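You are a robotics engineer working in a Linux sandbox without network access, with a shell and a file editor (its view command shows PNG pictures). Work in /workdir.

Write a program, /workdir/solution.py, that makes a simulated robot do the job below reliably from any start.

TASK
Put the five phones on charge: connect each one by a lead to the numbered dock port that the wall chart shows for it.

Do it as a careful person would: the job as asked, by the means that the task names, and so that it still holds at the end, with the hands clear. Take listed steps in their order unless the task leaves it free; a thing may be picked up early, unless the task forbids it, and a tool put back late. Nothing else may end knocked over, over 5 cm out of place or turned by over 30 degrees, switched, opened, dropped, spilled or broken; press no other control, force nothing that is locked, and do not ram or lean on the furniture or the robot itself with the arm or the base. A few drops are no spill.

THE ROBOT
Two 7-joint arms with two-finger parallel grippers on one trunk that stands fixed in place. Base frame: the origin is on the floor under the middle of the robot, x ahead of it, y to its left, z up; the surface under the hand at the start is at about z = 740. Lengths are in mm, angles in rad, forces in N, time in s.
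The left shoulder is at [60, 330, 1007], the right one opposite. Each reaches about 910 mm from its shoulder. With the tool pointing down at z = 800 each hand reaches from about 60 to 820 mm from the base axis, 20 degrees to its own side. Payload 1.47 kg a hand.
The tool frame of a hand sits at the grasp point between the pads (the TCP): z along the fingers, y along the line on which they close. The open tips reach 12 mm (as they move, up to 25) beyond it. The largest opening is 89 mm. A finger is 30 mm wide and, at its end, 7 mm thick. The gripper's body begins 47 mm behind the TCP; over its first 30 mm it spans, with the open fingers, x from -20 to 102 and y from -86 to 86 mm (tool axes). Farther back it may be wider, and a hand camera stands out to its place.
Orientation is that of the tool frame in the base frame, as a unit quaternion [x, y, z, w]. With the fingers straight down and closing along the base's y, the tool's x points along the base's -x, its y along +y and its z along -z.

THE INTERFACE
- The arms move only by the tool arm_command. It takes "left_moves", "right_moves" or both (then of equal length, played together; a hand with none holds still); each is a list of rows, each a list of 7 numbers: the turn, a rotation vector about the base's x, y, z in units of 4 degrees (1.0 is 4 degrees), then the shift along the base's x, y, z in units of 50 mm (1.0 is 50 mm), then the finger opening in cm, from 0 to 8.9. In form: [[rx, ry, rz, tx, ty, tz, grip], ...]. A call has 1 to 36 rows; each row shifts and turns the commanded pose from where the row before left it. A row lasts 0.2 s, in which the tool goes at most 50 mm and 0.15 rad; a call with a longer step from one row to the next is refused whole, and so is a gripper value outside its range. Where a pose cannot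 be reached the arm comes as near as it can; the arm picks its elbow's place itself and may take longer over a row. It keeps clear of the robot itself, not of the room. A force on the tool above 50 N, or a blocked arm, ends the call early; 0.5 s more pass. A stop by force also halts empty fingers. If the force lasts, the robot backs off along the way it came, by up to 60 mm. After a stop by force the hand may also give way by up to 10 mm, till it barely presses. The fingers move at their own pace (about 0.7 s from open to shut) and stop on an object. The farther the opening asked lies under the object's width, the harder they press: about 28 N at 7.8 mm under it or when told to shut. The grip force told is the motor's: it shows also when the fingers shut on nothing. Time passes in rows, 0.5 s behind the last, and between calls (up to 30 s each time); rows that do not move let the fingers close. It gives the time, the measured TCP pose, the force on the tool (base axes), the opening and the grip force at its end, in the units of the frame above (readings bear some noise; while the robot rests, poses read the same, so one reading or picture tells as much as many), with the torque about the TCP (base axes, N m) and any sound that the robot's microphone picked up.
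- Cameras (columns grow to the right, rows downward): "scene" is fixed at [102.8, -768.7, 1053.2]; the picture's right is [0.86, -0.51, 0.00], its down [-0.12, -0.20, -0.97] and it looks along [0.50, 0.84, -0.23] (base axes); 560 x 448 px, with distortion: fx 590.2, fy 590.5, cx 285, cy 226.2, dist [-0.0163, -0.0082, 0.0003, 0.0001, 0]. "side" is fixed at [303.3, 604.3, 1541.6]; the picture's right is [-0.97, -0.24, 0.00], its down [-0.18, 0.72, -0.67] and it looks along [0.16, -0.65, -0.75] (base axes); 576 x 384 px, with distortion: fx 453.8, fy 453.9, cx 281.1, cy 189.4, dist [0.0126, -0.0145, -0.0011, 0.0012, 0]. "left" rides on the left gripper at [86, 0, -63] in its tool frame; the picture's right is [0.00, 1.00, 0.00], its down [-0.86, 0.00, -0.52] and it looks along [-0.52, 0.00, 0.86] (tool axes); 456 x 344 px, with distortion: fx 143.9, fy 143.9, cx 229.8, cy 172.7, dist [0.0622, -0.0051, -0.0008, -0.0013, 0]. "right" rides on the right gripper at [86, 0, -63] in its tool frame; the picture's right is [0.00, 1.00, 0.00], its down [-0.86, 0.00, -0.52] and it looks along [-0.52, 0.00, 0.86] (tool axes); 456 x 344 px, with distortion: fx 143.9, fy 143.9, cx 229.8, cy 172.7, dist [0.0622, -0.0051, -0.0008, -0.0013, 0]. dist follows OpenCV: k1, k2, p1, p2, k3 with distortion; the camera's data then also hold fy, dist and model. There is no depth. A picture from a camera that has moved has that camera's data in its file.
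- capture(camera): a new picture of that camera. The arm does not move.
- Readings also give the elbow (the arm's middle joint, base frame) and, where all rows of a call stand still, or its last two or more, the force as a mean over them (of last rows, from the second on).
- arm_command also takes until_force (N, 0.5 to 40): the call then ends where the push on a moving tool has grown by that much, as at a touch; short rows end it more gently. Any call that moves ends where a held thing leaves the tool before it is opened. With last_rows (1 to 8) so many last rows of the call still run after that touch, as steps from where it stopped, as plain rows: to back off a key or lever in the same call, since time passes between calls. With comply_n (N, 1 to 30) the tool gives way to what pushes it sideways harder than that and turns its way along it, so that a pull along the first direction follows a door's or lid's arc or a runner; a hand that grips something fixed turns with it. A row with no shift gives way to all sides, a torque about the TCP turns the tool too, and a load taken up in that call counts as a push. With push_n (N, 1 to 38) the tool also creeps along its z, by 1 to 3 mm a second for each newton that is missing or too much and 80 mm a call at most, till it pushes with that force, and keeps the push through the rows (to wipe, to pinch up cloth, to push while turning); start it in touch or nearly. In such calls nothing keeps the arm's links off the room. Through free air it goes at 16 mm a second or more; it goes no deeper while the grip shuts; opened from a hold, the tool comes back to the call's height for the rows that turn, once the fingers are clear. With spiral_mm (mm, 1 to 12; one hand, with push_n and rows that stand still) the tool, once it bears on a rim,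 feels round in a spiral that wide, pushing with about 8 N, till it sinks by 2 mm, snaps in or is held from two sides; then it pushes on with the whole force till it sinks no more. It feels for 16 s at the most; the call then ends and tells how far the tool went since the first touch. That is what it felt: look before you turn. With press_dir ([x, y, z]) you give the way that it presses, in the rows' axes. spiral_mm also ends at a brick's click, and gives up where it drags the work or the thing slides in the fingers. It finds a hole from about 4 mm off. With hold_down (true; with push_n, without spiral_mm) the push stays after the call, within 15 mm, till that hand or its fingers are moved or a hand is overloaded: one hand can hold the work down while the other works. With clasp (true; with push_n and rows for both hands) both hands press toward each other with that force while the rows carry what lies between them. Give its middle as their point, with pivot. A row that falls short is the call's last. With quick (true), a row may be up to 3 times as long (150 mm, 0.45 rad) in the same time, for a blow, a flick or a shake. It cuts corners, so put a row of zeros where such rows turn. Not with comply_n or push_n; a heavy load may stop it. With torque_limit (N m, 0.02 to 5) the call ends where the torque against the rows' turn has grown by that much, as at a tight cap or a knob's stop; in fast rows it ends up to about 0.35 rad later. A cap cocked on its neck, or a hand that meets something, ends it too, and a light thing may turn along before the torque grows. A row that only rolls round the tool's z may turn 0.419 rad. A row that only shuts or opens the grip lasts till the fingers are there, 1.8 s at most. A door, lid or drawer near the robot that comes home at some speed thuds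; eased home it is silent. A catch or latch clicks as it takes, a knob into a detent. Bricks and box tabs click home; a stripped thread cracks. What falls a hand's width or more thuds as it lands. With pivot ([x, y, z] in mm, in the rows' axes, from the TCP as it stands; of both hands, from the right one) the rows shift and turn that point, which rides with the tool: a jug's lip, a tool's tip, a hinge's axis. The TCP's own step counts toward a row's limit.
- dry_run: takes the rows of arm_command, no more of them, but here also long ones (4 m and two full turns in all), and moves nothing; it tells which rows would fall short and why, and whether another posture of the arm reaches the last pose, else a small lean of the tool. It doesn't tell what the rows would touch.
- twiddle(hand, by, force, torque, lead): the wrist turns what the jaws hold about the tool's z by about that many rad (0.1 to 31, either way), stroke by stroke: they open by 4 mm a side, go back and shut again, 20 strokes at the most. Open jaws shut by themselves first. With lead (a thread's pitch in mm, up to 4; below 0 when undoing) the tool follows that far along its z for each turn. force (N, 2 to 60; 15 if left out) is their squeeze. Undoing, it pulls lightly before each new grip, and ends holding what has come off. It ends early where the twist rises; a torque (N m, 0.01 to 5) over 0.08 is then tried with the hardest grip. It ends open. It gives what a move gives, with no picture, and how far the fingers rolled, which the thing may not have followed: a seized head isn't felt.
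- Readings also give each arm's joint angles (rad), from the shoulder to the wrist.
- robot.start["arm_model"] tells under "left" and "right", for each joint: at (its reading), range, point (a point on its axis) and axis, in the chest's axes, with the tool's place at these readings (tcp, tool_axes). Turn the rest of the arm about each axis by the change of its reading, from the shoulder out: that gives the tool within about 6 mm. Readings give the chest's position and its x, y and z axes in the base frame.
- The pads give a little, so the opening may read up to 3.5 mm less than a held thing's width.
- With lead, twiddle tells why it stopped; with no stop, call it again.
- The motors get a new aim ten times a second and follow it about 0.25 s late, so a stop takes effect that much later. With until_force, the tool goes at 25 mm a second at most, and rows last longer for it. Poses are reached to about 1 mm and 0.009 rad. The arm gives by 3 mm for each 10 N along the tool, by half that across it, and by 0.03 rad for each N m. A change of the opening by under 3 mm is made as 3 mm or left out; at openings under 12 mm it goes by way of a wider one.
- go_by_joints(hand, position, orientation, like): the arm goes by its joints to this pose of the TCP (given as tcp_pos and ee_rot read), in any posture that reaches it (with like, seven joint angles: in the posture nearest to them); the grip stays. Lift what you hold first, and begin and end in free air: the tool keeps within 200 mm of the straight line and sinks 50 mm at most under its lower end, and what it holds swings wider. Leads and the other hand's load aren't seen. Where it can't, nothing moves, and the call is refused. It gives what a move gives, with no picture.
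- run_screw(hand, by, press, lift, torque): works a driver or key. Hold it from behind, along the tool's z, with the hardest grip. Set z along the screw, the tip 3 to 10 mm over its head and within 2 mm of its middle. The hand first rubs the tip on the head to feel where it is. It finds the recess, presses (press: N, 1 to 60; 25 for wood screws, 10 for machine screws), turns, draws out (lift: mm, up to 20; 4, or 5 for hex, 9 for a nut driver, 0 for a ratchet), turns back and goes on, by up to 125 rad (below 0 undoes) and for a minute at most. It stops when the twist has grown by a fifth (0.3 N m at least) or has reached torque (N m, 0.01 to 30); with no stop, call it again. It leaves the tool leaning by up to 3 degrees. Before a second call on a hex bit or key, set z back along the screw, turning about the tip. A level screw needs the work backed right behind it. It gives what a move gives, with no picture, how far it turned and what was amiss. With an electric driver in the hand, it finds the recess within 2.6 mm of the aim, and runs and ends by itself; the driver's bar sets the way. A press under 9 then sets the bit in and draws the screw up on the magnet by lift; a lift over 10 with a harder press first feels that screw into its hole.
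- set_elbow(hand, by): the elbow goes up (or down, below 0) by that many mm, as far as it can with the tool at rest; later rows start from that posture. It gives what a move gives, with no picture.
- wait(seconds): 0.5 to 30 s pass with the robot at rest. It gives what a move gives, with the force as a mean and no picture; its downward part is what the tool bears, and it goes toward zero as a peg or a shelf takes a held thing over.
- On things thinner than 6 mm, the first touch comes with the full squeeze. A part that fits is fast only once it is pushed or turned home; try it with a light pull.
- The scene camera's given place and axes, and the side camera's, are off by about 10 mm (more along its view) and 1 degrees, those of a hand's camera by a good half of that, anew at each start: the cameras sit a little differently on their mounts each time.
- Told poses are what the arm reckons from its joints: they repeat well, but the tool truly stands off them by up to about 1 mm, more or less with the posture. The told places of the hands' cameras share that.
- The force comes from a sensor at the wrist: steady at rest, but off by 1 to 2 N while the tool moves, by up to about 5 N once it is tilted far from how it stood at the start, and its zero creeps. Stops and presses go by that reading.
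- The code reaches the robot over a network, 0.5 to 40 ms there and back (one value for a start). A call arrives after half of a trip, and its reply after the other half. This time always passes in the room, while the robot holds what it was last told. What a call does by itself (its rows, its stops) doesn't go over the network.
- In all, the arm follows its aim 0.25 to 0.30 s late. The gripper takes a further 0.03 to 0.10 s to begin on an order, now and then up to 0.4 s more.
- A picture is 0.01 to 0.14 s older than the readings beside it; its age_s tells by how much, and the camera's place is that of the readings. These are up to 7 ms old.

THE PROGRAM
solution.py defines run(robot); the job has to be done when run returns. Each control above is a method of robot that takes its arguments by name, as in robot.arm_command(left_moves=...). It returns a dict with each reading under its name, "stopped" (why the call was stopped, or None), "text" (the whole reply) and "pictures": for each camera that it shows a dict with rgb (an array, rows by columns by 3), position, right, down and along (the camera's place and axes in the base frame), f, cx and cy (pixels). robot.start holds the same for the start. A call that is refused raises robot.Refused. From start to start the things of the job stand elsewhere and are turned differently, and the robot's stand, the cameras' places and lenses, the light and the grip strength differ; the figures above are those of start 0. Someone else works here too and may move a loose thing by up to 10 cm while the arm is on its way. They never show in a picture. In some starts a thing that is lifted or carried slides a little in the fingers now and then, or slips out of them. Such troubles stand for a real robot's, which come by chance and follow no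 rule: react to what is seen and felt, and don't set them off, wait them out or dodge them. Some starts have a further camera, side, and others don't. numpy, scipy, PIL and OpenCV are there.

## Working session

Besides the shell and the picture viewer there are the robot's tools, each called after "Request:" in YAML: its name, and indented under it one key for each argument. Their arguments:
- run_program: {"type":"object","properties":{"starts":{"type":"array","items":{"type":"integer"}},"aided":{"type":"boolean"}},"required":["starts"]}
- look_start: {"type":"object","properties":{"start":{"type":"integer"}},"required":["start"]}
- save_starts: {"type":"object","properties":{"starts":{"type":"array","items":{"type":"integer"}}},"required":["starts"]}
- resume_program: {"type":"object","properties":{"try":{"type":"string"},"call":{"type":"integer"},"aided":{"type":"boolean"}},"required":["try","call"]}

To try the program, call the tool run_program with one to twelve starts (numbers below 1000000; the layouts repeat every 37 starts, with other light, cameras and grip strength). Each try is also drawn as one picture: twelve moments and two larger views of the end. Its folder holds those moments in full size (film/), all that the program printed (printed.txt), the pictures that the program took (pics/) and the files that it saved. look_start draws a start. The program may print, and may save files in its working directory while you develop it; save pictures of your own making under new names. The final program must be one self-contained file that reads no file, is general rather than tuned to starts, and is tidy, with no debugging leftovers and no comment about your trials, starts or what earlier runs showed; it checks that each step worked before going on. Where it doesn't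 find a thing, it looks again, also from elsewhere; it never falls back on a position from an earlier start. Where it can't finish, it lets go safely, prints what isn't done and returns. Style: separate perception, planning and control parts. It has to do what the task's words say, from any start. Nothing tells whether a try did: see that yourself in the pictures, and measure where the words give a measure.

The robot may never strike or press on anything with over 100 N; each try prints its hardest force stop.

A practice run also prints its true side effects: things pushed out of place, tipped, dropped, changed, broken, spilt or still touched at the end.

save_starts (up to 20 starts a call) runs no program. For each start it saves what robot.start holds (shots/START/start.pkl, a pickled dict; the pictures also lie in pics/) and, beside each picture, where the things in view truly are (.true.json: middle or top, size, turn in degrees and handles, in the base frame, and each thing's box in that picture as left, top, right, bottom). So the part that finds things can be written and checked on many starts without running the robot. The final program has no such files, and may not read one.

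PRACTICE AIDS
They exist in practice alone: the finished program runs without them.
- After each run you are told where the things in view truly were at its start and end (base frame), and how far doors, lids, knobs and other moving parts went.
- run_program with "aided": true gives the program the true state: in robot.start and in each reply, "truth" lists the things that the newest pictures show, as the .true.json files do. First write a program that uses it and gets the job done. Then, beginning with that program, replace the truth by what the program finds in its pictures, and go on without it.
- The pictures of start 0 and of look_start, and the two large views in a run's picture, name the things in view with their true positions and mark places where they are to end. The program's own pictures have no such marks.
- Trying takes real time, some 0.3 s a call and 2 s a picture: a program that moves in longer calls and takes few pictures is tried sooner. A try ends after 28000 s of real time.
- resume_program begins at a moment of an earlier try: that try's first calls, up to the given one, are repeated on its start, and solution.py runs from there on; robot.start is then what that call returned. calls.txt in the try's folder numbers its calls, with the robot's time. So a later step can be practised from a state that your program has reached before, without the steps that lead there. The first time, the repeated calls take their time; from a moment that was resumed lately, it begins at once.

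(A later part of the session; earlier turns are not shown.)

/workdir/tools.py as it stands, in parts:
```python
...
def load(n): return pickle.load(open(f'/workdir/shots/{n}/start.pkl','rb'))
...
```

```bash
cd /workdir && cat src/60_control.py && cat src/00_head.py src/10_things.py
```

```text
# ======================================================================================
# Control
# ======================================================================================

ARM_STIFFNESS = 1.9         # N for each mm that a level push is commanded beyond a stop
SEATING_FORCE = 30.0


class Arm:
    """One arm, with its camera. Poses and forces are given in `frame`.

    Rows are relative to the commanded pose, so that pose is tracked as `aim`.
    """

    MAX_ROWS = 36
    MAX_TURN = 0.12

    def __init__(self, robot, side):
        self.robot, self.side = robot, side
        self.sign = 1 if side == "left" else -1
        self.kinematics = Kinematics(robot.start, side)
        self.reply = robot.start
        self.frame, self.mount = level_pose(0, 0, TABLE_HEIGHT, 0), np.zeros(6)
        self.aim = self.pose
        self.opening = min(self.width, 89.0)
        self.parked = False
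        self.heard_pop = False
        self.table_heights = [0.7]

    def work_in(self, frame):
        self.aim, self.frame = frame.inverse() @ self.frame @ self.aim, frame

    def _call(self, control, **arguments):
        self.reply = control(**arguments)
        self.heard_pop |= self.heard("pop")

    def _read(self, name):
        return self.reply[f"{self.side}_{name}"]

    @property
    def pose_in_base(self):
        return Pose(self._read("tcp_pos"), Rotation.from_quat(self._read("ee_rot")).as_matrix())

    @property
    def pose(self):
        return self.frame.inverse() @ self.pose_in_base

    @property
    def width(self):
        return float(self._read("width"))

    @property
    def force(self):
        return self.reply.get(f"{self.side}_mean force", self._read("contact_force")) @ self.frame.axes

    def heard(self, sound):
        return sound in str(self.reply.get("heard", ""))

    def room(self, poses):
        """How far the joints stay from their limits along the poses (rad); below 0 if out of reach."""
        found = [self.kinematics.posture(self.frame @ pose) for pose in poses]
        if None in found or any(np.abs(one[0] - two[0]).max() > 2.8 for one, two in zip(found, found[1:])):
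            return -1.0
        return min(room for _, room in found)

    def strain(self, pose):
        """How far each joint is from its place in the easy posture for a pose (rad)."""
        found = self.kinematics.posture(self.frame @ pose)
        return np.full(7, np.inf) if found is None else np.abs(found[0] - self._read("joint angles"))

    def _rows(self, poses, step):
        rows, last = [], self.aim
        for pose in poses:
            shift = self.frame.axes @ (pose.origin - last.origin)
            spin = self.frame.axes @ Rotation.from_matrix(pose.axes @ last.axes.T).as_rotvec()
            count = int(max(1, np.ceil(np.linalg.norm(shift) / step),
                            np.ceil(np.linalg.norm(spin) / self.MAX_TURN)))
            row = np.r_[np.degrees(spin) / 4 / count, shift / 50 / count, self.opening / 10]
            rows += [row.tolist()] * count
            last = pose
        return rows

    def move(self, *poses, step=35.0, opening=None, rest=0, pressing=False, mend=True, **options):
        """Go straight through the poses; tells whether the last one was reached without a stop."""
        if opening is not None:
            self.opening = float(np.clip(opening, 0, 89))
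        rows = self._rows(poses, step) + [[0.0] * 6 + [self.opening / 10]] * rest
        for first in range(0, len(rows), self.MAX_ROWS):
            self._call(self.robot.arm_command, **{f"{self.side}_moves": rows[first:first + self.MAX_ROWS]}, **options)
            if self.reply["stopped"] or "out of reach" in self.reply["text"]:
                self.aim = self.pose
                return False
        if poses:
            self.aim = poses[-1]
        if not pressing:
            goal, error = self.aim, self.pose.origin - self.aim.origin
            if np.linalg.norm(error) > 4.0:
                self.aim = self.pose
                return mend and self.move(goal, step=step, rest=rest, mend=False, **options)
            self.aim = goal.shifted(0.25 * error)
        return True

    def shift(self, by, **options):
        return self.move(self.aim.shifted(by), **options)

    def rise_to(self, height, **options):
        return self.aim.origin[2] >= height - 2 or self.move(self.aim.at_height(height), **options)

    def set_opening(self, opening, **options):
        self.move(opening=opening, rest=2, **options)

    def travel(self, pose):
        """Go through free air by the joints, into an easy posture; tells whether it got there."""
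        goal = self.frame @ pose
        found = self.kinematics.posture(goal)
        if found is None:
            return False
        try:
            self._call(self.robot.go_by_joints, hand=self.side, position=goal.origin.tolist(),
                       orientation=Rotation.from_matrix(goal.axes).as_quat().tolist(), like=found[0].tolist())
        except self.robot.Refused:
            return self.strain(pose)[6] < 2.0 and self.move(pose)
        arrived = not self.reply["stopped"] and np.linalg.norm(self.pose.origin - pose.origin) < 4.0
        self.aim = pose if arrived else self.pose
        return arrived

    def look(self):
        picture = self.robot.capture(camera=self.side)["pictures"][self.side]
        return View(picture, self.pose_in_base, self.width, self.frame, self.mount)


class Arms:
    """Both arms. One works over the table at a time, while the other waits at its side."""

    CLEAR_HEIGHT = 100.0        # of the TCP: the fingers pass over the dock and its cords
    TRAVEL_HEIGHT = 200.0

    def __init__(self, robot):
        self.left, self.right = Arm(robot, "left"), Arm(robot, "right")

    def __iter__(self):
        return iter((self.left, self.right))

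    @property
    def busy(self):
        return self.right if self.left.parked else self.left

    def best_for(self, *poses):
        """The arm that goes through the poses most easily, or None."""
        rooms = {arm: arm.room(poses) for arm in self}
        middle = np.mean([pose.origin[1] for pose in poses])
        arm = max(rooms, key=lambda arm: min(rooms[arm], 0.3) + arm.sign * middle / 2000)
        return arm if rooms[arm] > 0.03 else None

    def _above(self, arm, pose):
        """A pose at travelling height over this one, drawn back towards the robot if the arm needs that."""
        above = pose.at_height(max(pose.origin[2], self.TRAVEL_HEIGHT))
        choices = [above.shifted([-back, 0, 0]) for back in (0, 40, 80)]
        return next((choice for choice in choices if arm.room([choice.shifted([15, 0, 15])]) > 0), choices[-1])

    def _lift(self, arm):
        arm.rise_to(self.CLEAR_HEIGHT)
        if arm.aim.origin[2] < self.TRAVEL_HEIGHT - 2:
            arm.move(self._above(arm, arm.aim))

    def park(self, arm):
        if not arm.parked:
            self._lift(arm)
            rest = Pose([330, 500 * arm.sign, TABLE_HEIGHT + 280], hand_axes(30 * arm.sign))
            arm.parked = arm.travel(arm.frame.inverse() @ rest)

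    def bring(self, arm, pose, opening=None):
        """Take an empty hand to a pose over the table; tells whether it got there."""
        self.park(self.right if arm is self.left else self.left)
        if not arm.parked:
            arm.rise_to(self.CLEAR_HEIGHT)
            if arm.strain(pose).max() < 1.3 and arm.move(pose, opening=opening, rest=1):
                return True
            self._lift(arm)
        arm.parked = False
        return arm.travel(self._above(arm, pose)) and arm.move(pose, opening=opening, rest=1)


def touch_down(arm, height, force):
    """Lower the hand till it touches something; returns the height of the finger ends there."""
    arm.move(arm.aim.at_height(height + 6), step=5, until_force=force + 2)
    if not arm.reply["stopped"]:
        arm.move(arm.aim.at_height(height - 4), step=1.2, until_force=force)
    return arm.pose.origin[2] - FINGER_LENGTH


def feel_table(arm):
    """Set the finger ends down and just lift them again. Returns how much higher than usual they met something."""
    height = touch_down(arm, FINGER_LENGTH, 3.0)
    rest = height - np.median(arm.table_heights)
    if rest < CORD_WIDTH:
        arm.table_heights.append(height)
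    arm.shift(0.7 * UP)
    return rest


def ease(arm, axes):
    """Let go of the push and the side loads, so that the hand merely holds what it grips."""
    arm.move(Pose(arm.pose.origin, axes), step=4, rest=2, pressing=True)


def push_home(arm, mouth, kind, depth=-3.0):
    """Push the held plug in, from `depth` on. At `mouth` its tip just meets the socket.

    The hand gives way to side loads. Returns "home", or else "rim" or "jammed" with the hand drawn back.
    """
    start = mouth.shifted([depth, 0, 0])
    arm.move(start, step=5, rest=2)
    zero, felt, touch = arm.force, np.zeros(3), np.inf
    for stroke in (4,) + (3,) * 13:
        arm.shift([stroke, 0.35 * felt[1], 0.22 * felt[2]], step=1.5, rest=2, pressing=True)
        felt, depth = arm.force - zero, arm.pose.origin[0] - mouth.origin[0]
        if arm.heard("snap"):
            further = np.clip((SEATING_FORCE + felt[0]) / ARM_STIFFNESS, 0, 7)  # it clicks just short of the bottom
            arm.shift([further, 0, 0], step=1.5, rest=2, pressing=True)
            ease(arm, mouth.axes)
            return "home"
        touch = min(touch, depth) if -felt[0] > 2.5 else touch
        at_rim = depth - touch < 1.6 and depth < kind.travel - 2
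        if -felt[0] > (19 if at_rim else 38) or depth > kind.travel + 5 or arm.width < kind.width - 4:
            break
    ease(arm, mouth.axes)
    arm.move(Pose([start.origin[0], *arm.aim.origin[1:]], start.axes), step=2, until_force=12)
    return "rim" if at_rim else "jammed"


def let_go(arm):
    """Open the fingers just enough and draw them back, without lifting a plug or a cord that clings to them.

    The hand rises so high that a loop of cord slides off before the hand goes elsewhere.
    """
    arm.set_opening(max(arm.width + 2 * FINGER_GAP, 13.0) if arm.opening == 0 else arm.opening)
    back = -arm.aim.axes[:, 2]
    arm.shift(9 * back, step=5, until_force=5)
    for retry, wider in enumerate((8, 6, 6, 12, 24)):
        clear = arm.aim.shifted(back * max(Arms.CLEAR_HEIGHT - arm.aim.origin[2], 0) / back[2] - [3, 0, 0])
        arm.move(clear, clear.at_height(Arms.TRAVEL_HEIGHT), step=5, until_force=5, opening=arm.opening + wider)
        if not arm.reply["stopped"]:
            return
        if retry:
            arm.shift(np.clip(3 * arm.force * [1, 1, 0], -10, 10), step=4, until_force=5)


def lay_down(arm, hand, lift):
    """Bring what the hand holds low over the table to a new pose, and let go. Returns where that was."""
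    above = max(arm.aim.origin[2], FINGER_LENGTH + lift)
    arm.move(arm.aim.at_height(above), hand.at_height(above), step=6, until_force=7)
    touch_down(arm, FINGER_LENGTH, 2.5)
    reached = arm.pose
    let_go(arm)
    return reached
"""Put five phones on charge: lead each one to the dock port that the wall chart gives it.

Parts: known things, geometry, perception, planning, control, and the job itself.
Lengths are in mm, forces in N and angles in degrees unless a name says otherwise.

The dock frame has its origin on the table, under the middle of the dock's face:
x points into the dock, y along it to the left and z up.
"""
from dataclasses import dataclass, field, replace
from itertools import combinations, product

import cv2
import numpy as np
from scipy import ndimage
from scipy.optimize import least_squares, linear_sum_assignment
from scipy.spatial.transform import Rotation


# ======================================================================================
# Known things: sizes and colours, but no places
# ======================================================================================

TABLE_HEIGHT = 740.0
BAYS = 5
PITCH = 104.0
PORT_Y = PITCH * (2 - np.arange(BAYS))          # ports and their labels, from left to right
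PHONE_Y = PORT_Y + PITCH / 2                    # phone cradles, from left to right
LABEL_WIDTH, LABEL_HEIGHT, LABEL_Z = 66.6, 30.4, 19.0
PORT_Z, PHONE_FACE_X, PHONE_SOCKET_Z = 19.6, 2.0, 48.9
TABLE_DEPTH = 270.0                             # before the dock, at the least
CADDY_Y = 372.0                                 # the cleaning things stand to the left of this
WALL_DISTANCE = 250.0                           # roughly; it only sets the scale of the chart

FINGER_LENGTH = 25.0                            # beyond the TCP, when nearly shut
FINGER_WIDTH = 30.0
FINGER_THICKNESS = 7.0
KNUCKLE_THICKNESS = 11.5
FINGER_PROFILE = ((0, 16.9, 17, 40, 45, 55, 62, 67),      # height above the finger's end, and
                  (7, 7, 11.5, 11.5, 16, 23, 30, 45))     # how far out it reaches from its pad


@dataclass(frozen=True)
class PlugKind:
    """A plug's sizes. Places along it count from its middle towards its tip."""
    name: str
    width: float
    height: float
    rear: float         # rear and front of the moulded body
    front: float
    tip: float
    tip_width: float
    tip_height: float
    grip: float         # where the TCP holds it
    travel: float       # how deep the tip goes into its socket
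    spare: float        # how much more than its width the fingers may read on it alone


WIDE = PlugKind("wide", 16.0, 9.0, -13.0, 13.0, 22.0, 12.0, 4.5, -5.0, 8.0, 0.7)
SLIM = PlugKind("slim", 12.0, 8.0, -11.0, 12.5, 19.0, 8.3, 2.6, -4.5, 6.5, 1.15)
ROUND = PlugKind("round", 9.0, 9.0, -14.0, 9.0, 23.0, 3.5, 3.5, -8.0, 13.5, 0.8)
BEVEL_WIDTH, BEVEL_HEIGHT = 11.3, 14.0          # of a slim plug that lies on one of its bevels
RELIEF_LENGTH, RELIEF_WIDTH = 8.0, 5.5
LEAD_LENGTH, CORD_LENGTH, CORD_WIDTH = 450.0, 395.0, 3.2


@dataclass(frozen=True)
class Lead:
    """A lead: a wide plug at one end and `phone_plug` at the other."""
    name: str
    phone_plug: PlugKind
    colour: tuple       # red, green and blue of a lit face, as multiples of the table's
    shades: tuple       # how much darker and lighter it can look


LEADS = (Lead("white", SLIM, (1.16, 1.23, 1.45), (0.72, 1.35)),
         Lead("black", SLIM, (0.31, 0.33, 0.40), (0.30, 1.60)),
         Lead("purple", SLIM, (0.61, 0.48, 1.08), (0.50, 1.45)),
         Lead("pink", SLIM, (1.20, 0.78, 1.14), (0.55, 1.30)),
         Lead("grey", ROUND, (0.65, 0.71, 0.86), (0.68, 1.20)))
METAL_COLOUR, METAL_SHADES = (0.72, 0.75, 0.87), (0.55, 2.2)
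TABLE_SHADES = (0.55, 1.2)
```

```bash
cd /workdir && cat src/45_plugs.py
```

```text
# ======================================================================================
# Perception: plugs and cords on the table
# ======================================================================================

@dataclass
class Plug:
    """A loose plug. `fit` tells how well the picture bears it out, up to 1; `cord` holds points behind it."""
    lead: Lead
    kind: PlugKind
    centre: np.ndarray
    yaw: float
    on_edge: bool = False
    fit: float = 0.0
    support: float = 0.0
    cord: np.ndarray = None

    @property
    def width(self):
        return self.kind.height if self.on_edge else self.kind.width

    @property
    def height(self):
        return self.kind.width if self.on_edge else self.kind.height

    @property
    def pose(self):
        return level_pose(*self.centre[:2], 0, self.yaw)

    @property
    def line(self):
        """Points along the plug and on along its cord."""
        return np.r_[self.pose.outer([[self.kind.front, 0, 0]]), self.cord]

    def y_at(self, x):
        """Where the plug, or its cord on its way back from the dock, passes this x."""
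        xs, ys, _ = self.line.T
        return np.interp(-x, np.maximum.accumulate(-xs), ys)


def colour_gap(rgb, colour, shades):
    """How far each pixel is from the nearest shade of a colour."""
    colour = np.float32(colour)
    shade = np.clip(rgb @ colour / (colour @ colour), *shades)
    return np.linalg.norm(rgb - shade[..., None] * colour, axis=-1)


def blend_likeness(colour, full):
    """From -1 to 1: how much each pixel looks like a colour blended into the table's, which is 1."""
    full = np.array(full) - 1
    share = (colour - 1) @ full / (full @ full)
    off = np.linalg.norm(colour - 1 - share[..., None] * full, axis=-1) / np.linalg.norm(full)
    return np.clip(5 * (share - 1.2 * off) - 0.6, -1, 1)


def disc(radius):
    return cv2.getStructuringElement(cv2.MORPH_ELLIPSE, (2 * round(radius) + 1,) * 2)


def without_specks(mask, least):
    parts, _ = ndimage.label(mask, np.ones((3, 3)))
    return mask & (np.bincount(parts.ravel())[parts] >= least)


def box_corners(low, high):
    return np.stack(np.meshgrid(*zip(low, high)), axis=-1).reshape(-1, 3)


class TableMap:
    """Images of a part of the table: rows run along x, columns along y."""

    def __init__(self, low, high, step, level):
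        self.low, self.high, self.step, self.level = np.array(low, float), np.array(high, float), step, level
        self.grid = plane_grid([*low, level], [0, 1, 0], [1, 0, 0], (self.high - self.low)[::-1], step)

    def cell(self, points):
        return np.float32((points[..., 1::-1] - self.low[::-1]) / self.step)

    def sample(self, image, points, outside=0.0):
        cells = self.cell(points)
        return cv2.remap(np.asarray(image, np.float32), cells[..., 0], cells[..., 1], cv2.INTER_LINEAR,
                         borderValue=outside)


class TablePatch(TableMap):
    """One view laid flat on the table.

    `colour` is relative to the bare table's. `evidence` holds, for each lead and for metal, a map
    that is near 1 on it, near -1 on bare table, and near 0 where something else is in the way.
    `traces` holds the same for the cords, which are so thin that their colour runs into the table's.
    """

    def __init__(self, view, low, high, step, hidden=(), level=4.5):
        super().__init__(low, high, step, level)
        self.eye = view.camera.origin
        rgb = view.sample(self.grid)
        seen = view.shows(self.grid) & (self.grid[..., 0] < -2) & (self.grid[..., 1] < CADDY_Y)
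        for corners in hidden:
            cover = np.zeros(seen.shape, np.uint8)
            cv2.fillConvexPoly(cover, cv2.convexHull(np.int32(self.cell(self.cast(corners)))), 1)
            seen &= cover == 0
        self.colour = rgb / self._table_colour(rgb, seen)

        table = colour_gap(self.colour, (1, 1, 1), TABLE_SHADES)
        gaps = {lead: colour_gap(self.colour, lead.colour, lead.shades) for lead in LEADS}
        nearest = np.min(list(gaps.values()), axis=0)
        strange = (table > 0.08) | (nearest < table)
        bulky = cv2.morphologyEx(np.uint8(strange & seen), cv2.MORPH_OPEN, disc(16 / step))
        bluish = seen & (self.colour[..., 0] < 0.65 * self.colour[..., 1]) & (self.colour[..., 2] > 0.5)
        bottle = cv2.erode(np.uint8(bluish), disc(2 / step))
        self.bottle = self.grid[bottle > 0][::10]
        self.known = seen & (cv2.dilate(bulky | cv2.dilate(bottle, disc(12 / step)), disc(4 / step)) == 0)
        self.taken = without_specks(self.known & (nearest < table), 40 / step ** 2)
        gaps["metal"] = colour_gap(self.colour, METAL_COLOUR, METAL_SHADES)
        self.evidence, self.traces = {}, {}
        for name, gap in gaps.items():
            own = np.clip(1.5 * (table - gap) / (table + gap + 0.01), -1, 1)
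            other = (nearest < 0.5 * table) & (gap > nearest + 0.05)
            self.evidence[name] = np.float32(np.where(self.known, np.where(other, -0.4, own), -0.1))
            if name in LEADS:
                thin = seen & (bulky == 0) & ~bluish & ~other
                trace = np.maximum(self.evidence[name], np.where(thin, blend_likeness(self.colour, name.colour), -1))
                self.traces[name] = cv2.GaussianBlur(np.float32(trace), (0, 0), 0.7 / step)

    def _table_colour(self, rgb, seen):
        """The colour that the bare table has in each place. In broad glare the picture is clipped towards white."""
        near = (seen & (np.linalg.norm(self.grid[..., :2] - self.eye[:2], axis=-1) < 150)
                & (np.abs(self.grid[..., 1] - PHONE_Y.mean()) < (BAYS + 1) * PITCH / 2) & (self.grid[..., 0] > -250))
        typical = np.median(rgb[near if near.any() else np.ones_like(seen)], axis=0)
        clipped = np.uint8(seen & (rgb > 245 * typical / typical.max()).all(axis=-1))
        glare = cv2.morphologyEx(clipped, cv2.MORPH_OPEN, disc(12 / self.step)) > 0
        bare = np.float32(glare | seen & (colour_gap(rgb / typical, (1, 1, 1), (0.7, 1.25)) < 0.045))
        bare = cv2.erode(bare, disc(1.5 / self.step))
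        size = (round(30 / self.step),) * 2
        weight = cv2.blur(cv2.blur(bare, size), size)[..., None]
        return (cv2.blur(cv2.blur(rgb * bare[..., None], size), size) + 0.01 * typical) / (weight + 0.01)

    def cast(self, points):
        """Where the camera sees points of the room against this patch."""
        ray = np.asarray(points, float) - self.eye
        return self.eye + ray * ((self.level - self.eye[2]) / ray[..., 2:])

    def slant(self, pose):
        """How obliquely the camera sees a place, along and across its heading."""
        return pose.inner(self.eye)[:2] / (self.eye[2] - self.level)

    def clutter(self, plug):
        """What else lies on the table, or above it, besides this plug and the traced part of its cord."""
        own = np.zeros(self.taken.shape, np.uint8)
        cv2.polylines(own, [np.int32(self.cell(plug.cord).round())], False, 1, round(7.5 / self.step))
        for _, start, end, half in plug_boxes(plug.kind, plug.on_edge, self.slant(plug.pose)):
            corners = plug.pose.outer(box_corners([start - 2.5, -half - 2.5, 0], [end + 2.5, half + 2.5, 0]))
            cv2.fillConvexPoly(own, cv2.convexHull(np.int32(self.cell(corners).round())), 1)
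        found = self.taken & (own == 0)
        for lead in set(LEADS) - {plug.lead}:
            alien = np.uint8((self.evidence[lead] > 0.6) & (self.evidence[plug.lead] < 0))
            parts, count = ndimage.label(cv2.morphologyEx(alien, cv2.MORPH_OPEN, disc(0.8 / self.step)))
            found |= (parts > 0) & (np.bincount(parts[own == 0], minlength=count + 1)[parts] > 40 / self.step ** 2)
        return found


class Mosaic(TableMap):
    """Patches joined into one map, with each place taken from the patch that sees it most steeply."""

    def __init__(self, patches):
        super().__init__(np.min([patch.low for patch in patches], axis=0),
                         np.max([patch.high for patch in patches], axis=0), patches[0].step, 0.0)
        best = np.argmin([np.linalg.norm(self.grid - patch.eye, axis=-1) - 1000 * patch.sample(patch.known, self.grid)
                          for patch in patches], axis=0)
        self.colour = np.choose(best[..., None], [patch.sample(patch.colour, self.grid) for patch in patches])
        self.traces = {lead: np.choose(best, [patch.sample(patch.traces[lead], self.grid) for patch in patches])
                       for lead in LEADS}


def plug_boxes(kind, on_edge, slant):
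    """The plug's outline as boxes (is metal, from, to, half width), seen at a slant (along, across)."""
    width, height = (kind.height, kind.width) if on_edge else (kind.width, kind.height)
    tip_width, tip_height = (kind.tip_height, kind.tip_width) if on_edge else (kind.tip_width, kind.tip_height)
    along, across = np.abs(slant) / 2
    rear, front = kind.rear - along * height, kind.front + along * height
    relief = min(kind.rear - RELIEF_LENGTH, rear - 1)
    return [(False, rear, front, width / 2 + across * height),
            (False, relief, rear, RELIEF_WIDTH / 2),
            (False, relief - 9, relief, CORD_WIDTH / 2),
            (True, front, max(kind.tip + along * tip_height, front + 1), tip_width / 2 + across * tip_height)]


def fit_plug(patch, lead, shapes, centre, yaws, reach, step):
    """For each shape (kind, on edge), the place within reach of `centre` that the patch best bears out."""
    count, margin = round(reach / step), round(36 / step)
    side = (2 * (count + margin) + 1) * step
    best = {}
    for yaw in yaws:
        frame = level_pose(*centre[:2], 0, yaw)
        grid = frame.outer(plane_grid([(step - side) / 2] * 2 + [0], [0, 1, 0], [1, 0, 0], (side, side), step))
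        sums = [cv2.integral(patch.sample(patch.evidence[name], grid, -0.1)) for name in (lead, "metal")]
        for kind, on_edge in shapes:
            support, area = 0.0, 0.0
            for metal, start, end, half in plug_boxes(kind, on_edge, patch.slant(frame)):
                first, last = (margin + round(place / step + 0.5) for place in (start, end))
                right, left = margin - round(half / step - 0.5), margin + round(half / step - 0.5) + 1
                corners = [sums[metal][row:row + 2 * count + 1, column:column + 2 * count + 1]
                           for row in (first, last) for column in (right, left)]
                weight = step ** 2 * (0.6 if metal else 1.0)
                support = support + weight * (corners[0] - corners[1] - corners[2] + corners[3])
                area += weight * (last - first) * (left - right)
            row, column = np.unravel_index(support.argmax(), support.shape)
            found = float(support[row, column])
            if (kind, on_edge) not in best or found > best[kind, on_edge].support:
                place = frame.outer([(row - count) * step, (column - count) * step, 0])
                best[kind, on_edge] = Plug(lead, kind, place, float(wrap(yaw)), on_edge, found / area, found)
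    return list(best.values())


def plug_spots(patch, lead):
    """Places where the lead's colour is thicker than a cord, the best first."""
    size = round(8 / patch.step) | 1
    thick = cv2.blur(cv2.blur(patch.evidence[lead], (size, size)), (size, size))
    spots = []
    while len(spots) < 5 and thick.max() > 0.1:
        spots.append(patch.grid[np.unravel_index(thick.argmax(), thick.shape)])
        thick[np.linalg.norm(patch.grid - spots[-1], axis=-1) < 18] = -1
    return spots


def find_plugs(patch, lead, shapes):
    """The best fit of each shape, facing either way, at each place that may hold a plug of this lead.

    The first stretch of cord behind a plug counts towards its support.
    """
    found = []
    for spot in plug_spots(patch, lead):
        rough = max(fit_plug(patch, lead, shapes, spot, np.arange(0, 360, 10), 10, 1.0), key=lambda plug: plug.support)
        for yaw in (rough.yaw, rough.yaw + 180):
            found += fit_plug(patch, lead, shapes, rough.centre, yaw + np.arange(-10, 11, 2), 5, 0.5)
    return [replace(plug, support=plug.support + 10 * len(with_cord(patch, plug, 32).cord))
            for plug in found if plug.fit > 0.22]


def joined_plug_corners(kind, socket):
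    """The corners of the room that a plug takes up in its socket."""
    back = kind.travel - kind.tip + kind.rear - RELIEF_LENGTH
    half = np.array([0, kind.width / 2 + 3, kind.height / 2 + 2])
    return box_corners(socket - half + [back, 0, 0], socket + half)


def locate_ends(patches, lead, expected, doubted=()):
    """The likeliest places of a lead's loose plugs, by kind. A plug that doesn't show is left out.

    `expected` maps each kind to the plug as last known, or to None. Places in `doubted` count less.
    """
    options = {kind: [(0.0, None, None)] for kind in expected}
    for patch in patches if expected else ():
        for plug in find_plugs(patch, lead, [(kind, False) for kind in expected]):
            before = expected[plug.kind]
            moved = 0.0 if before is None else np.linalg.norm(plug.centre - before.centre)
            doubts = sum(np.linalg.norm(plug.centre - place) < 12 for place in doubted)
            value = plug.support * np.interp(moved, [10, 60], [1, 0.7]) * 0.5 ** doubts
            if doubts < 3 and -TABLE_DEPTH < plug.centre[0] < -16:
                options[plug.kind].append((value / (1 + (patch.slant(plug.pose) ** 2).sum()), plug, patch))

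    def worth(choice):
        plugs = [plug for _, plug, _ in choice if plug is not None]
        apart = np.linalg.norm(plugs[0].centre - plugs[1].centre) if len(plugs) == 2 else 50.0
        return sum(value for value, _, _ in choice) * np.interp(apart, [9, 10, 250, CORD_LENGTH], [0, 1, 1, 0.7])

    return {plug.kind: with_cord(patch, plug)
            for _, plug, patch in max(product(*options.values()), key=worth) if plug is not None}


def measure_joint(view, lead, kind, seated_place):
    """The plug as it sits at its socket, or None if it isn't there."""
    patch = TablePatch(view, seated_place[:2] - [110, 90], seated_place[:2] + [30, 90], 0.5, level=seated_place[2])
    plug, = fit_plug(patch, lead, [(kind, False)], seated_place - [6, 0, 0], np.arange(-12, 13, 2), 10, 0.25)
    out, aside = seated_place[:2] - plug.centre[:2]
    return plug if plug.fit > 0.2 and abs(aside) < 5 and out < kind.travel + 2 else None


def measure_plug(patch, rough):
    """A plug that is roughly known, measured in a close view; it may turn out to lie on its edge."""
    kind = rough.kind
    shapes = [(kind, False)] + [(kind, True)] * (kind.width != kind.height)
    fits = fit_plug(patch, rough.lead, shapes, rough.centre, rough.yaw + np.arange(-5, 5.1, 1), 4, 0.25)
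    return with_cord(patch, max(fits, key=lambda fit: fit.support))


def with_cord(table, plug, length=150.0, step=4.0):
    """The plug with points along its cord, from the relief on as far as it is seen on a map of the table."""
    likeness = table.traces[plug.lead]
    paths = plug.pose.outer([[[plug.kind.rear - RELIEF_LENGTH, 0, 0]]])
    yaws, scores = np.array([plug.yaw + 180.0]), np.zeros(1)
    bends = np.arange(-18.0, 18.1, 4.5)
    for _ in range(round(length / step)):
        yaws = (yaws[:, None] + bends).ravel()
        paths = np.repeat(paths, len(bends), axis=0)
        ends = paths[:, -1:] + step * np.c_[np.cos(np.radians(yaws)), np.sin(np.radians(yaws)), 0 * yaws][:, None]
        scores = (scores[:, None] - (bends / 22) ** 2).ravel() + table.sample(likeness, ends)[:, 0]
        order = np.argsort(-scores)
        _, distinct = np.unique(np.c_[ends[:, 0, :2], yaws / 6][order].round(), axis=0, return_index=True)
        best = order[np.sort(distinct)[:150]]
        paths, yaws, scores = np.concatenate([paths, ends], axis=1)[best], yaws[best], scores[best]
    seen = np.cumsum(table.sample(likeness, paths[:1])[0] - 0.05)
    return replace(plug, cord=paths[0, :int(seen.argmax()) + 1])


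def evenly(line, step):
    """Points at even steps along a line through these points."""
    lengths = np.r_[0, np.cumsum(np.linalg.norm(np.diff(line, axis=0), axis=1))]
    return np.transpose([np.interp(np.arange(0, lengths[-1], step), lengths, column) for column in line.T])


def whole_lead(mosaic, ends):
    """Points along a lead, half a millimetre apart, from one of its plugs to the other."""
    halves = [evenly(with_cord(mosaic, plug, 0.62 * CORD_LENGTH).line, 1.0) for plug in ends]
    gap = np.linalg.norm(halves[0][:, None] - halves[1], axis=-1)
    length = gap + np.add.outer(*(np.arange(len(half)) for half in halves))
    out, back = np.unravel_index((gap + 0.3 * np.abs(length - LEAD_LENGTH)).argmin(), gap.shape)
    return evenly(np.r_[halves[0][:out + 1], halves[1][back::-1]], 0.5)


@dataclass(eq=False)
class Crossing:
    """A place where one lead lies on another."""
    upper: Lead
    lower: Lead
    sure: float         # how plain it is which one is on top, up to 1
    depth: dict         # how far along the cord it is from each plug, by the plug's lead and kind


def cross_leads(mosaic, lines):
    """Where two traced leads cross. The upper one keeps its colour there."""
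    def sides(line, points):
        along, offset = np.diff(line, axis=0)[:, None], points - line[:-1, None]
        return np.sign(along[..., 0] * offset[..., 1] - along[..., 1] * offset[..., 0])

    def least_kept(colour, other_colour, index):
        own, foreign = np.median(colour, axis=0), np.median(other_colour, axis=0)
        near = colour[max(index - 12, 0):index + 13]
        return ((near - foreign) @ (own - foreign)).min() / np.sum((own - foreign) ** 2)

    leads, (first, second) = list(lines), lines.values()
    colours = [mosaic.sample(mosaic.colour, line[None])[0] for line in (first, second)]
    crossings = []
    for i, j in np.argwhere(np.diff(sides(first, second), axis=1) * np.diff(sides(second, first), axis=1).T):
        over = least_kept(*colours, i) - least_kept(*colours[::-1], j)
        depth = {}
        for lead, index in zip(leads, (i, j)):
            depth[lead, WIDE], depth[lead, lead.phone_plug] = index / 2, (len(lines[lead]) - index) / 2
        crossings.append(Crossing(*(leads if over > 0 else leads[::-1]), min(abs(over) / 0.4, 1.0), depth))
    return crossings


def find_crossings(patches, plugs):
    """All crossings among the leads that have both their plugs on the table."""
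    mosaic = Mosaic(patches)
    ends = {lead: sorted((plug for plug in plugs if plug.lead is lead), key=lambda plug: plug.kind is not WIDE)
            for lead in LEADS}
    lines = {lead: whole_lead(mosaic, pair) for lead, pair in ends.items() if len(pair) == 2}
    return [crossing for pair in combinations(lines.items(), 2) for crossing in cross_leads(mosaic, dict(pair))]
```

```bash
cd /workdir && ls runs | tail -30 && cat t_sh.py && cat sm.py && cat mk.py && ls dev && ls runs/044_start328 | head -20
```

```text
038_start314
038_start315
038_start316
038_start317
038_start318
038_start319
039_start309
040_start309
041_start309
042_start320
042_start321
042_start322
042_start323
042_start324
042_start325
042_start326
042_start327
042_start328
042_start329
042_start330
042_start331
043_start322
044_start309
044_start322
044_start328
044_start332
044_start333
044_start343
044_start359
044_start360
import sys,glob,pickle,cv2,numpy as np
run=sys.argv[1]; out=sys.argv[2]; ns=[int(a) for a in sys.argv[3:]]
tiles=[]
for n in ns:
    s=pickle.load(open(glob.glob(f'runs/{run}/shot_{n:03d}_*.pkl')[0],'rb')); im=s['pic']['rgb'][...,::-1]
    c=cv2.resize(np.ascontiguousarray(im[0:220,80:380]),None,fx=1.6,fy=1.6,interpolation=cv2.INTER_CUBIC)
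    cv2.putText(c,str(n),(4,18),0,0.6,(0,0,255),2); tiles.append(c)
while len(tiles)%4: tiles.append(0*tiles[0])
cv2.imwrite(out,np.vstack([np.hstack(tiles[i:i+4]) for i in range(0,len(tiles),4)]))
import sys,glob,re
V='-v' in sys.argv
for d in sorted(glob.glob('/workdir/runs/'+sys.argv[1])):
    print('==',d.split('/')[-1]); recs=['']; 
    for l in open(d+'/log.txt'):
        l=l.rstrip()
        if l.startswith('   #'):
            m=re.match(r'\s+#(\d+) shot (\d+) \w+ (\w+)',l)
            if m and m[3]=='inspect': recs[-1]+=f' #{m[2]}'
            if m and m[3]=='survey' and not re.search(r'S\d+$',recs[-1]): recs[-1]+=f' S{m[2]}'
            if re.search('pop|passed its limit|out of reach|left the tool|thud|block|leant|the force on',l) and not l.startswith('   #2 '): recs[-1]+=' !!'+l.split()[0]+' '+re.sub(r'.* q (\[.*?\]|\S+) ','',l)[:40]
            continue
        if l.startswith(('dock','cal','chart','HELD','JOINT')) and not V: continue
        if l.startswith('STATE') and '-s' not in sys.argv:
            w=[x for x in l[6:].split(' | ') if '?' in x]
            if w: recs[-1]+=' MISSING '+' '.join(w)
            continue
        l=re.sub(r"(\w\w)\w+ lead's (\w)\w+ plug into (phone . from the left|port .)",lambda m:m[1]+m[2].upper() if l.startswith(('TASK','Not','PRESS')) else '',l)
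        l=re.sub(r'\s+',' ',l).replace('[ ','[').replace(' ]',']').replace('. ',' ').replace('.]',']').replace('[740.0, 749.0]','').replace('[740.0, 748.0]','').replace('INSPECT True','I').replace('crowding','c').replace('width','w').replace('None','')
        l=re.sub(r'run \[-?0 -?0\]','',l).replace(' c 0 ',' '); l=re.sub(r'(\S) 0\]( |$)',r'\1]\2',l) if 'RELAY' in l or 'TASK' in l else l
        l=re.sub(r'err \[(\S+) (\S+)\] (\S+)',lambda m:m[0] if max(abs(float(m[1])),abs(float(m[2])))>2.6 or abs(float(m[3]))>4 else '',l)
        l=re.sub(r'(\[| )(-?\d+)\.\d( -?\d+)(\.\d)?\]',r'\1\2\3]',l) if l.startswith(('I ','TASK','RELAY')) else l
        if l.startswith(('TASK','TANGLE','STATE','REAL','Stop','Trace')): recs.append(l.replace('TASK ',''))
        else: recs[-1]+=' '+l
    out=''
    for r in recs:
        r=re.sub(r'\s+',' ',r).strip()
        plain=re.fullmatch(r'(\w\w\w) (\[[^\]]*\] )?#(\d+) I \[[^\]]*\] (-?\d+) [\d.]+ (RELAY to (\[[^\]]*\])|GRIP) rest -?[01]\.\d w [\d.]+( c \d)?( SEATED \(0, 0\) \[[^\]]*\])?( S\d+)?',r)
        if plain and '-a' not in sys.argv and (plain[6] or plain[8]): out+=' '+(plain[1].lower()+(plain[6] if not re.match(r'\[-72 ',plain[6]) else '') if plain[6] else plain[1])+'#'+plain[3]+(plain[9] or '')
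        else:
            if out: print(out)
            out=''; print(r)
    if out: print(out)
import glob,sys
def source(): return '\n\n\n'.join(open(f).read().strip('\n') for f in sorted(glob.glob('/workdir/src/*.py')))+'\n'
open('/workdir/main.py','w').write(source())
if len(sys.argv)>1:
    open('/workdir/solution.py','w').write(source()+''.join(open(f'/workdir/dev/{a}.py').read() for a in sys.argv[1:] if a!='final'))
__pycache__
aided1.py
collect.py
dbg.py
exp.py
one.py
roll.py
roll2.py
skew.py
snag.py
surv.py
wrap.py
calls.txt
film
film.png
log.txt
pics
printed.txt
shot_001_left_find_dock.pkl
shot_002_left_find_dock.pkl
shot_003_left_calibrate_arm.pkl
shot_004_left_calibrate_arm.pkl
shot_005_left_calibrate_arm.pkl
shot_006_left_calibrate_arm.pkl
shot_007_left_calibrate_arm.pkl
shot_008_left_calibrate_arm.pkl
shot_009_right_calibrate_arm.pkl
shot_010_right_calibrate_arm.pkl
shot_011_right_calibrate_arm.pkl
shot_012_right_calibrate_arm.pkl
shot_013_right_calibrate_arm.pkl
shot_014_right_calibrate_arm.pkl
```

```bash
cd /workdir && python sm.py '044_start328' | head -120
```

```text
== 044_start328
S16
TANGLE pi/pu:166,128 pi/pu:284,128 pi/pu:360,342 pi/pu:84,350 gr/pu:241,238 pu/gr:296,178?
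 blw[-125 208]#24
grW [-72 -114.2] #25 I [-74 -173] -37 0.72 err [-0 -3] 0 RELAY to [-72 -134.2] rest 0.1 w 16.0
grR [-72 -155.8] #26 I [-104 -219] -38 0.6 err [-0 -3] 1 RELAY to [-72 -167.8] rest 0.1 w 8.8
 bls#27 puw#28 pus#29
piW [-72 0] #30 I [-78 -46] -17 0.78 err [-0 -1] -180 RELAY to [-72 0] rest 0.1 w 16.0
piS [-72 -52] #31 #32 I [-102 -66] -54 0.75 err [0 -2.2] -180 RELAY to [-72 -52] rest 0.2 w 12.4
 grw#33 whw#34 whs#35 S36
TANGLE pi/pu:188,182 pi/pu:252,182 pi/pu:122,318 pi/pu:317,318
 grR#44
piS #45 I [-72 -50] -21 0.77 err [-0 -2] -180 GRIP rest 0.1 w 12.4 SEATED (0, 0) [6.1 0.3 0.8]
piW #46 #47 I [-43 -0] 41 0.87 err [-0 -0] -179 GRIP rest -0.1 w 16.0 SEATED (0, 0) [5.8 -0 -0.5]
grW #48 I [-54 -94] 12 0.7 RELAY to [-62 -140] rest -0.2 w 16.0 c 4 run [18]
grW #49 I [-52 -133] -4 0.76 RELAY to [-132 -152] CORD [-154 -143] rest 0.3 w 2.0 S50
grW #54 I [-135 -132] 15 0.76 GRIP rest 0.0 w 16.0 run [-32 0] SEATED (0, 0) [6.1 0.2 0.3]
puW [-72 104] #55 #56 I [-27 64] 77 0.8 err [-0 0] 5 [738.0, 760.0] S57
puW [-72 104] #61 I [-27 64] 77 0.78 err [0 0] 5 [738.0, 760.0] S62
puW [-72 104] #66 I [-27 64] 77 0.79 err [-0 0] 5 [738.0, 760.0] RELAY to [-72 104] CORD [-36 28.3] rest 3.7 w 2.9 c 79 S67
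 blS#71
whS #72 I [-71 274] 1 0.86
 blw[-125 208]#73 whS#74
puS [-72 52] #75 I [-22 105] 48 0.85 err [-0 -0] -179 [739.0, 753.0] RELAY to [-72 57.1] CORD [-45 78] rest 0.4 w 2.3 S76
 whW#80
blW #81 I [-109 224] 43 0.91 GRIP rest -0.3 w 5.6 run [-82.9 -8.2] S82
 blW#86
puS #87 I [-70 68] 22 0.78 err [0 -0.5] 179 [738.0, 753.0] GRIP rest 0.4 w 11.2 PUSH rim (-2.8, 0) [-2.9 -3.3 0.1] PUSH jammed (0, 0) [-3.4 -0.4 0.6] PUSH jammed (-2.8, 0) [-3.5 -4.3 -3.6] S88
puS #92 I [-77 71] 18 0.68 err [0 -0] 178 [739.0, 754.0] RELAY to [-72 52] rest 0.2 w 7.9 c 14 run [24 -0] S93
puS #97 I [-64 58.5] 6 EDGE 0.89 err [-0 -0] 179 [739.0, 754.0] RELAY to [-92 44] rest 0.2 w 7.9 c 8
puS #98 I [-86 69] 20 0.73 err [1 -0] 179 [739.0, 754.0] RELAY to [-91 40] rest 8.4 w 18.7 c 64 run [30] S99
puS #103 I [-86 69] 20 0.77 err [1 -0.3] 179 [739.0, 754.0] GRIP rest 0.1 w 10.8 run [30 0] S104
puS #108 I [-72 70] 14 0.79 err [0 -0] 179 [739.0, 753.0] GRIP rest 0.3 w 11.2 run [12 0] PUSH jammed (0, -1.4) [-4 -0.3 -1.6] S109
puS #113 I [-60 40] -17 0.83 err [0 -0] -180 [739.0, 752.0] GRIP rest -0.0 w 12.8 !!#956 stopped in row 11 (left hand): the held S114
puS #118 I [-53 51.3] -5 0.86 err [0 0] -180 [739.0, 752.0] GRIP rest 0.1 w 12.8 PUSH rim (-2.8, 0) [-3.5 -2.2 0.2] S119
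puS #123 I [-53 54] -16 0.85 err [0 0] -180 [739.0, 751.0] GRIP rest 0.1 w 12.8 PUSH jammed (0, 1.4) [-2.8 -1 -1.8] S124
Stopped: GiveUp('dev abort') Not seen to be home: whS. Not seen to be home: whW. Not seen to be home: blS. Not seen to be home: blW. Not done: puS. Not done: puW. Not seen to be home: piS. Not seen to be home: piW. Not seen to be home: grR. Not seen to be home: grW.
REAL 2825 cpu 96
```

```bash
cd /workdir && python t_sh.py 044_start328 tmp/a.png 17 18 21 22 37 38 41 42 45 47 48 49 54 56 61 66 && ls runs/044_start328/film && ls runs/044_start328/shot_0[1-5]*
```

```text
00_0s.png
01_49s.png
02_116s.png
03_184s.png
04_298s.png
05_464s.png
06_719s.png
07_891s.png
08_1106s.png
09_1366s.png
10_1686s.png
11_2012s.png
runs/044_start328/shot_010_right_calibrate_arm.pkl
runs/044_start328/shot_011_right_calibrate_arm.pkl
runs/044_start328/shot_012_right_calibrate_arm.pkl
runs/044_start328/shot_013_right_calibrate_arm.pkl
runs/044_start328/shot_014_right_calibrate_arm.pkl
runs/044_start328/shot_015_right_read_assignment.pkl
runs/044_start328/shot_016_right_survey.pkl
runs/044_start328/shot_017_right_survey.pkl
runs/044_start328/shot_018_left_survey.pkl
runs/044_start328/shot_019_left_survey.pkl
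runs/044_start328/shot_020_left_survey.pkl
runs/044_start328/shot_021_left_survey.pkl
runs/044_start328/shot_022_right_survey.pkl
runs/044_start328/shot_023_right_survey.pkl
runs/044_start328/shot_024_left_inspect.pkl
runs/044_start328/shot_025_right_inspect.pkl
runs/044_start328/shot_026_right_inspect.pkl
runs/044_start328/shot_027_left_inspect.pkl
runs/044_start328/shot_028_left_inspect.pkl
runs/044_start328/shot_029_left_inspect.pkl
runs/044_start328/shot_030_right_inspect.pkl
runs/044_start328/shot_031_right_inspect.pkl
runs/044_start328/shot_032_right_inspect.pkl
runs/044_start328/shot_033_right_inspect.pkl
runs/044_start328/shot_034_left_inspect.pkl
runs/044_start328/shot_035_left_inspect.pkl
runs/044_start328/shot_036_left_survey.pkl
runs/044_start328/shot_037_left_survey.pkl
runs/044_start328/shot_038_right_survey.pkl
runs/044_start328/shot_039_right_survey.pkl
runs/044_start328/shot_040_right_survey.pkl
runs/044_start328/shot_041_right_survey.pkl
runs/044_start328/shot_042_left_survey.pkl
runs/044_start328/shot_043_left_survey.pkl
runs/044_start328/shot_044_right_inspect.pkl
runs/044_start328/shot_045_right_inspect.pkl
runs/044_start328/shot_046_right_inspect.pkl
runs/044_start328/shot_047_right_inspect.pkl
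runs/044_start328/shot_048_right_inspect.pkl
runs/044_start328/shot_049_right_inspect.pkl
runs/044_start328/shot_050_right_survey.pkl
runs/044_start328/shot_051_right_survey.pkl
runs/044_start328/shot_052_left_survey.pkl
runs/044_start328/shot_053_left_survey.pkl
runs/044_start328/shot_054_right_inspect.pkl
runs/044_start328/shot_055_left_inspect.pkl
runs/044_start328/shot_056_left_inspect.pkl
runs/044_start328/shot_057_left_survey.pkl
runs/044_start328/shot_058_left_survey.pkl
runs/044_start328/shot_059_right_survey.pkl
```

View /workdir/tmp/a.png

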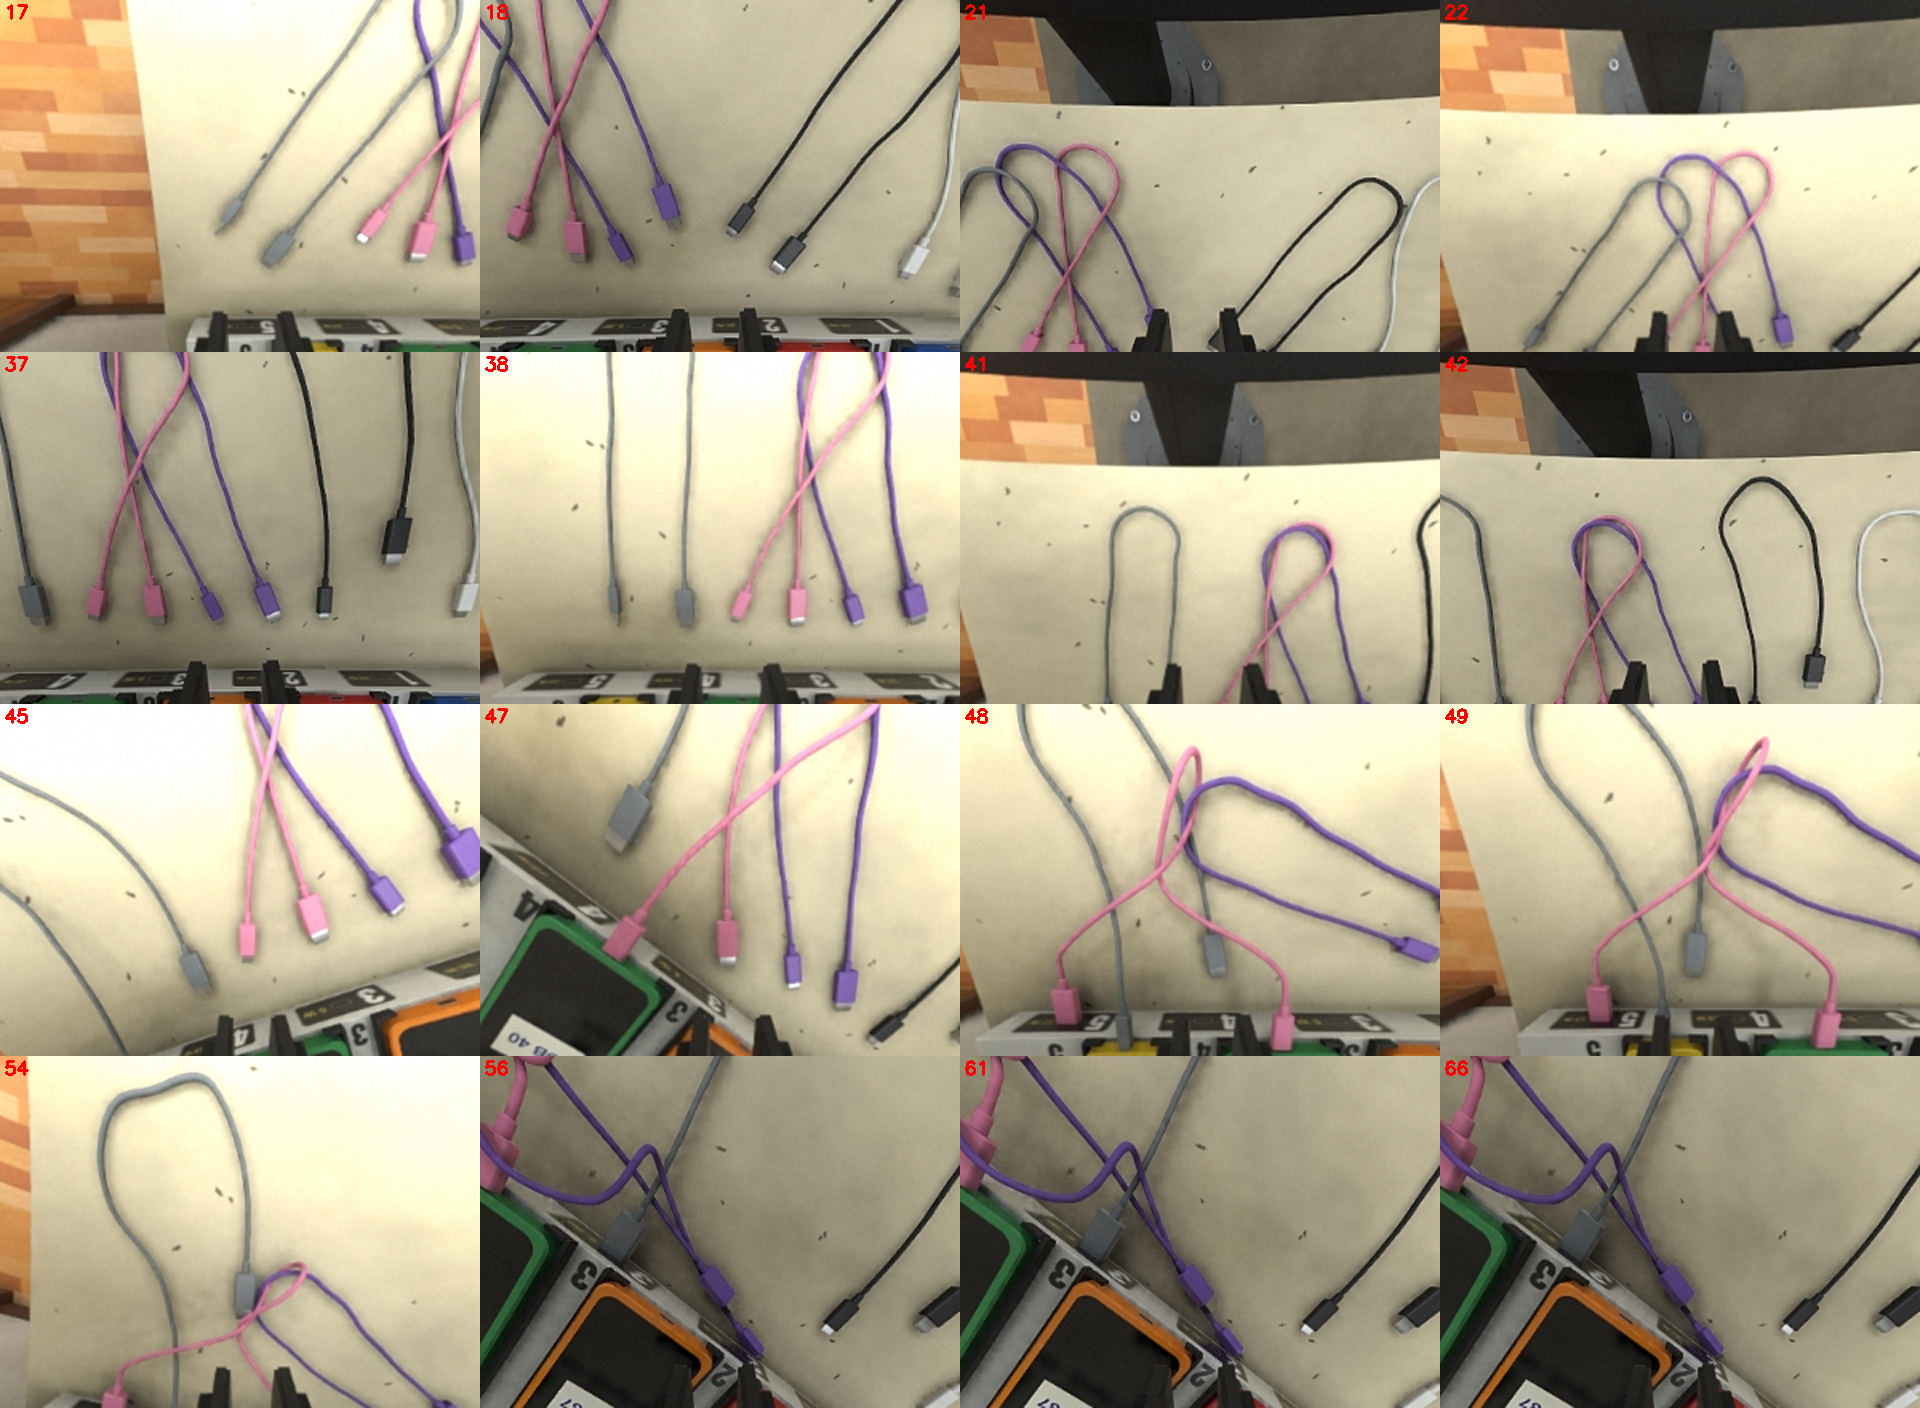

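```bash
cd /workdir && cat > tmp/z.py <<'E'
import sys,glob,pickle,cv2,numpy as np
run=sys.argv[1]; out=sys.argv[2]; tiles=[]
for a in sys.argv[3:]:
    n,x,y=map(int,a.split(','))
    s=pickle.load(open(glob.glob(f'runs/{run}/shot_{n:03d}_*.pkl')[0],'rb')); im=s['pic']['rgb'][...,::-1]
    x=int(80+x/1.6); y=int(y/1.6); x0=max(x-45,0); y0=max(y-45,0)
    c=cv2.resize(np.ascontiguousarray(im[y0:y0+90,x0:x0+90]),(540,540),interpolation=cv2.INTER_CUBIC)
    cv2.putText(c,str(n),(4,18),0,0.6,(0,0,255),2); tiles.append(c)
while len(tiles)%3: tiles.append(0*tiles[0])
cv2.imwrite(out,np.vstack([np.hstack(tiles[i:i+3]) for i in range(0,len(tiles),3)]))
E
python tmp/z.py 044_start328 tmp/a.png 21,100,210 22,280,210 41,330,220 42,165,220 48,230,110 49,290,110
```

```text
(no output)
```

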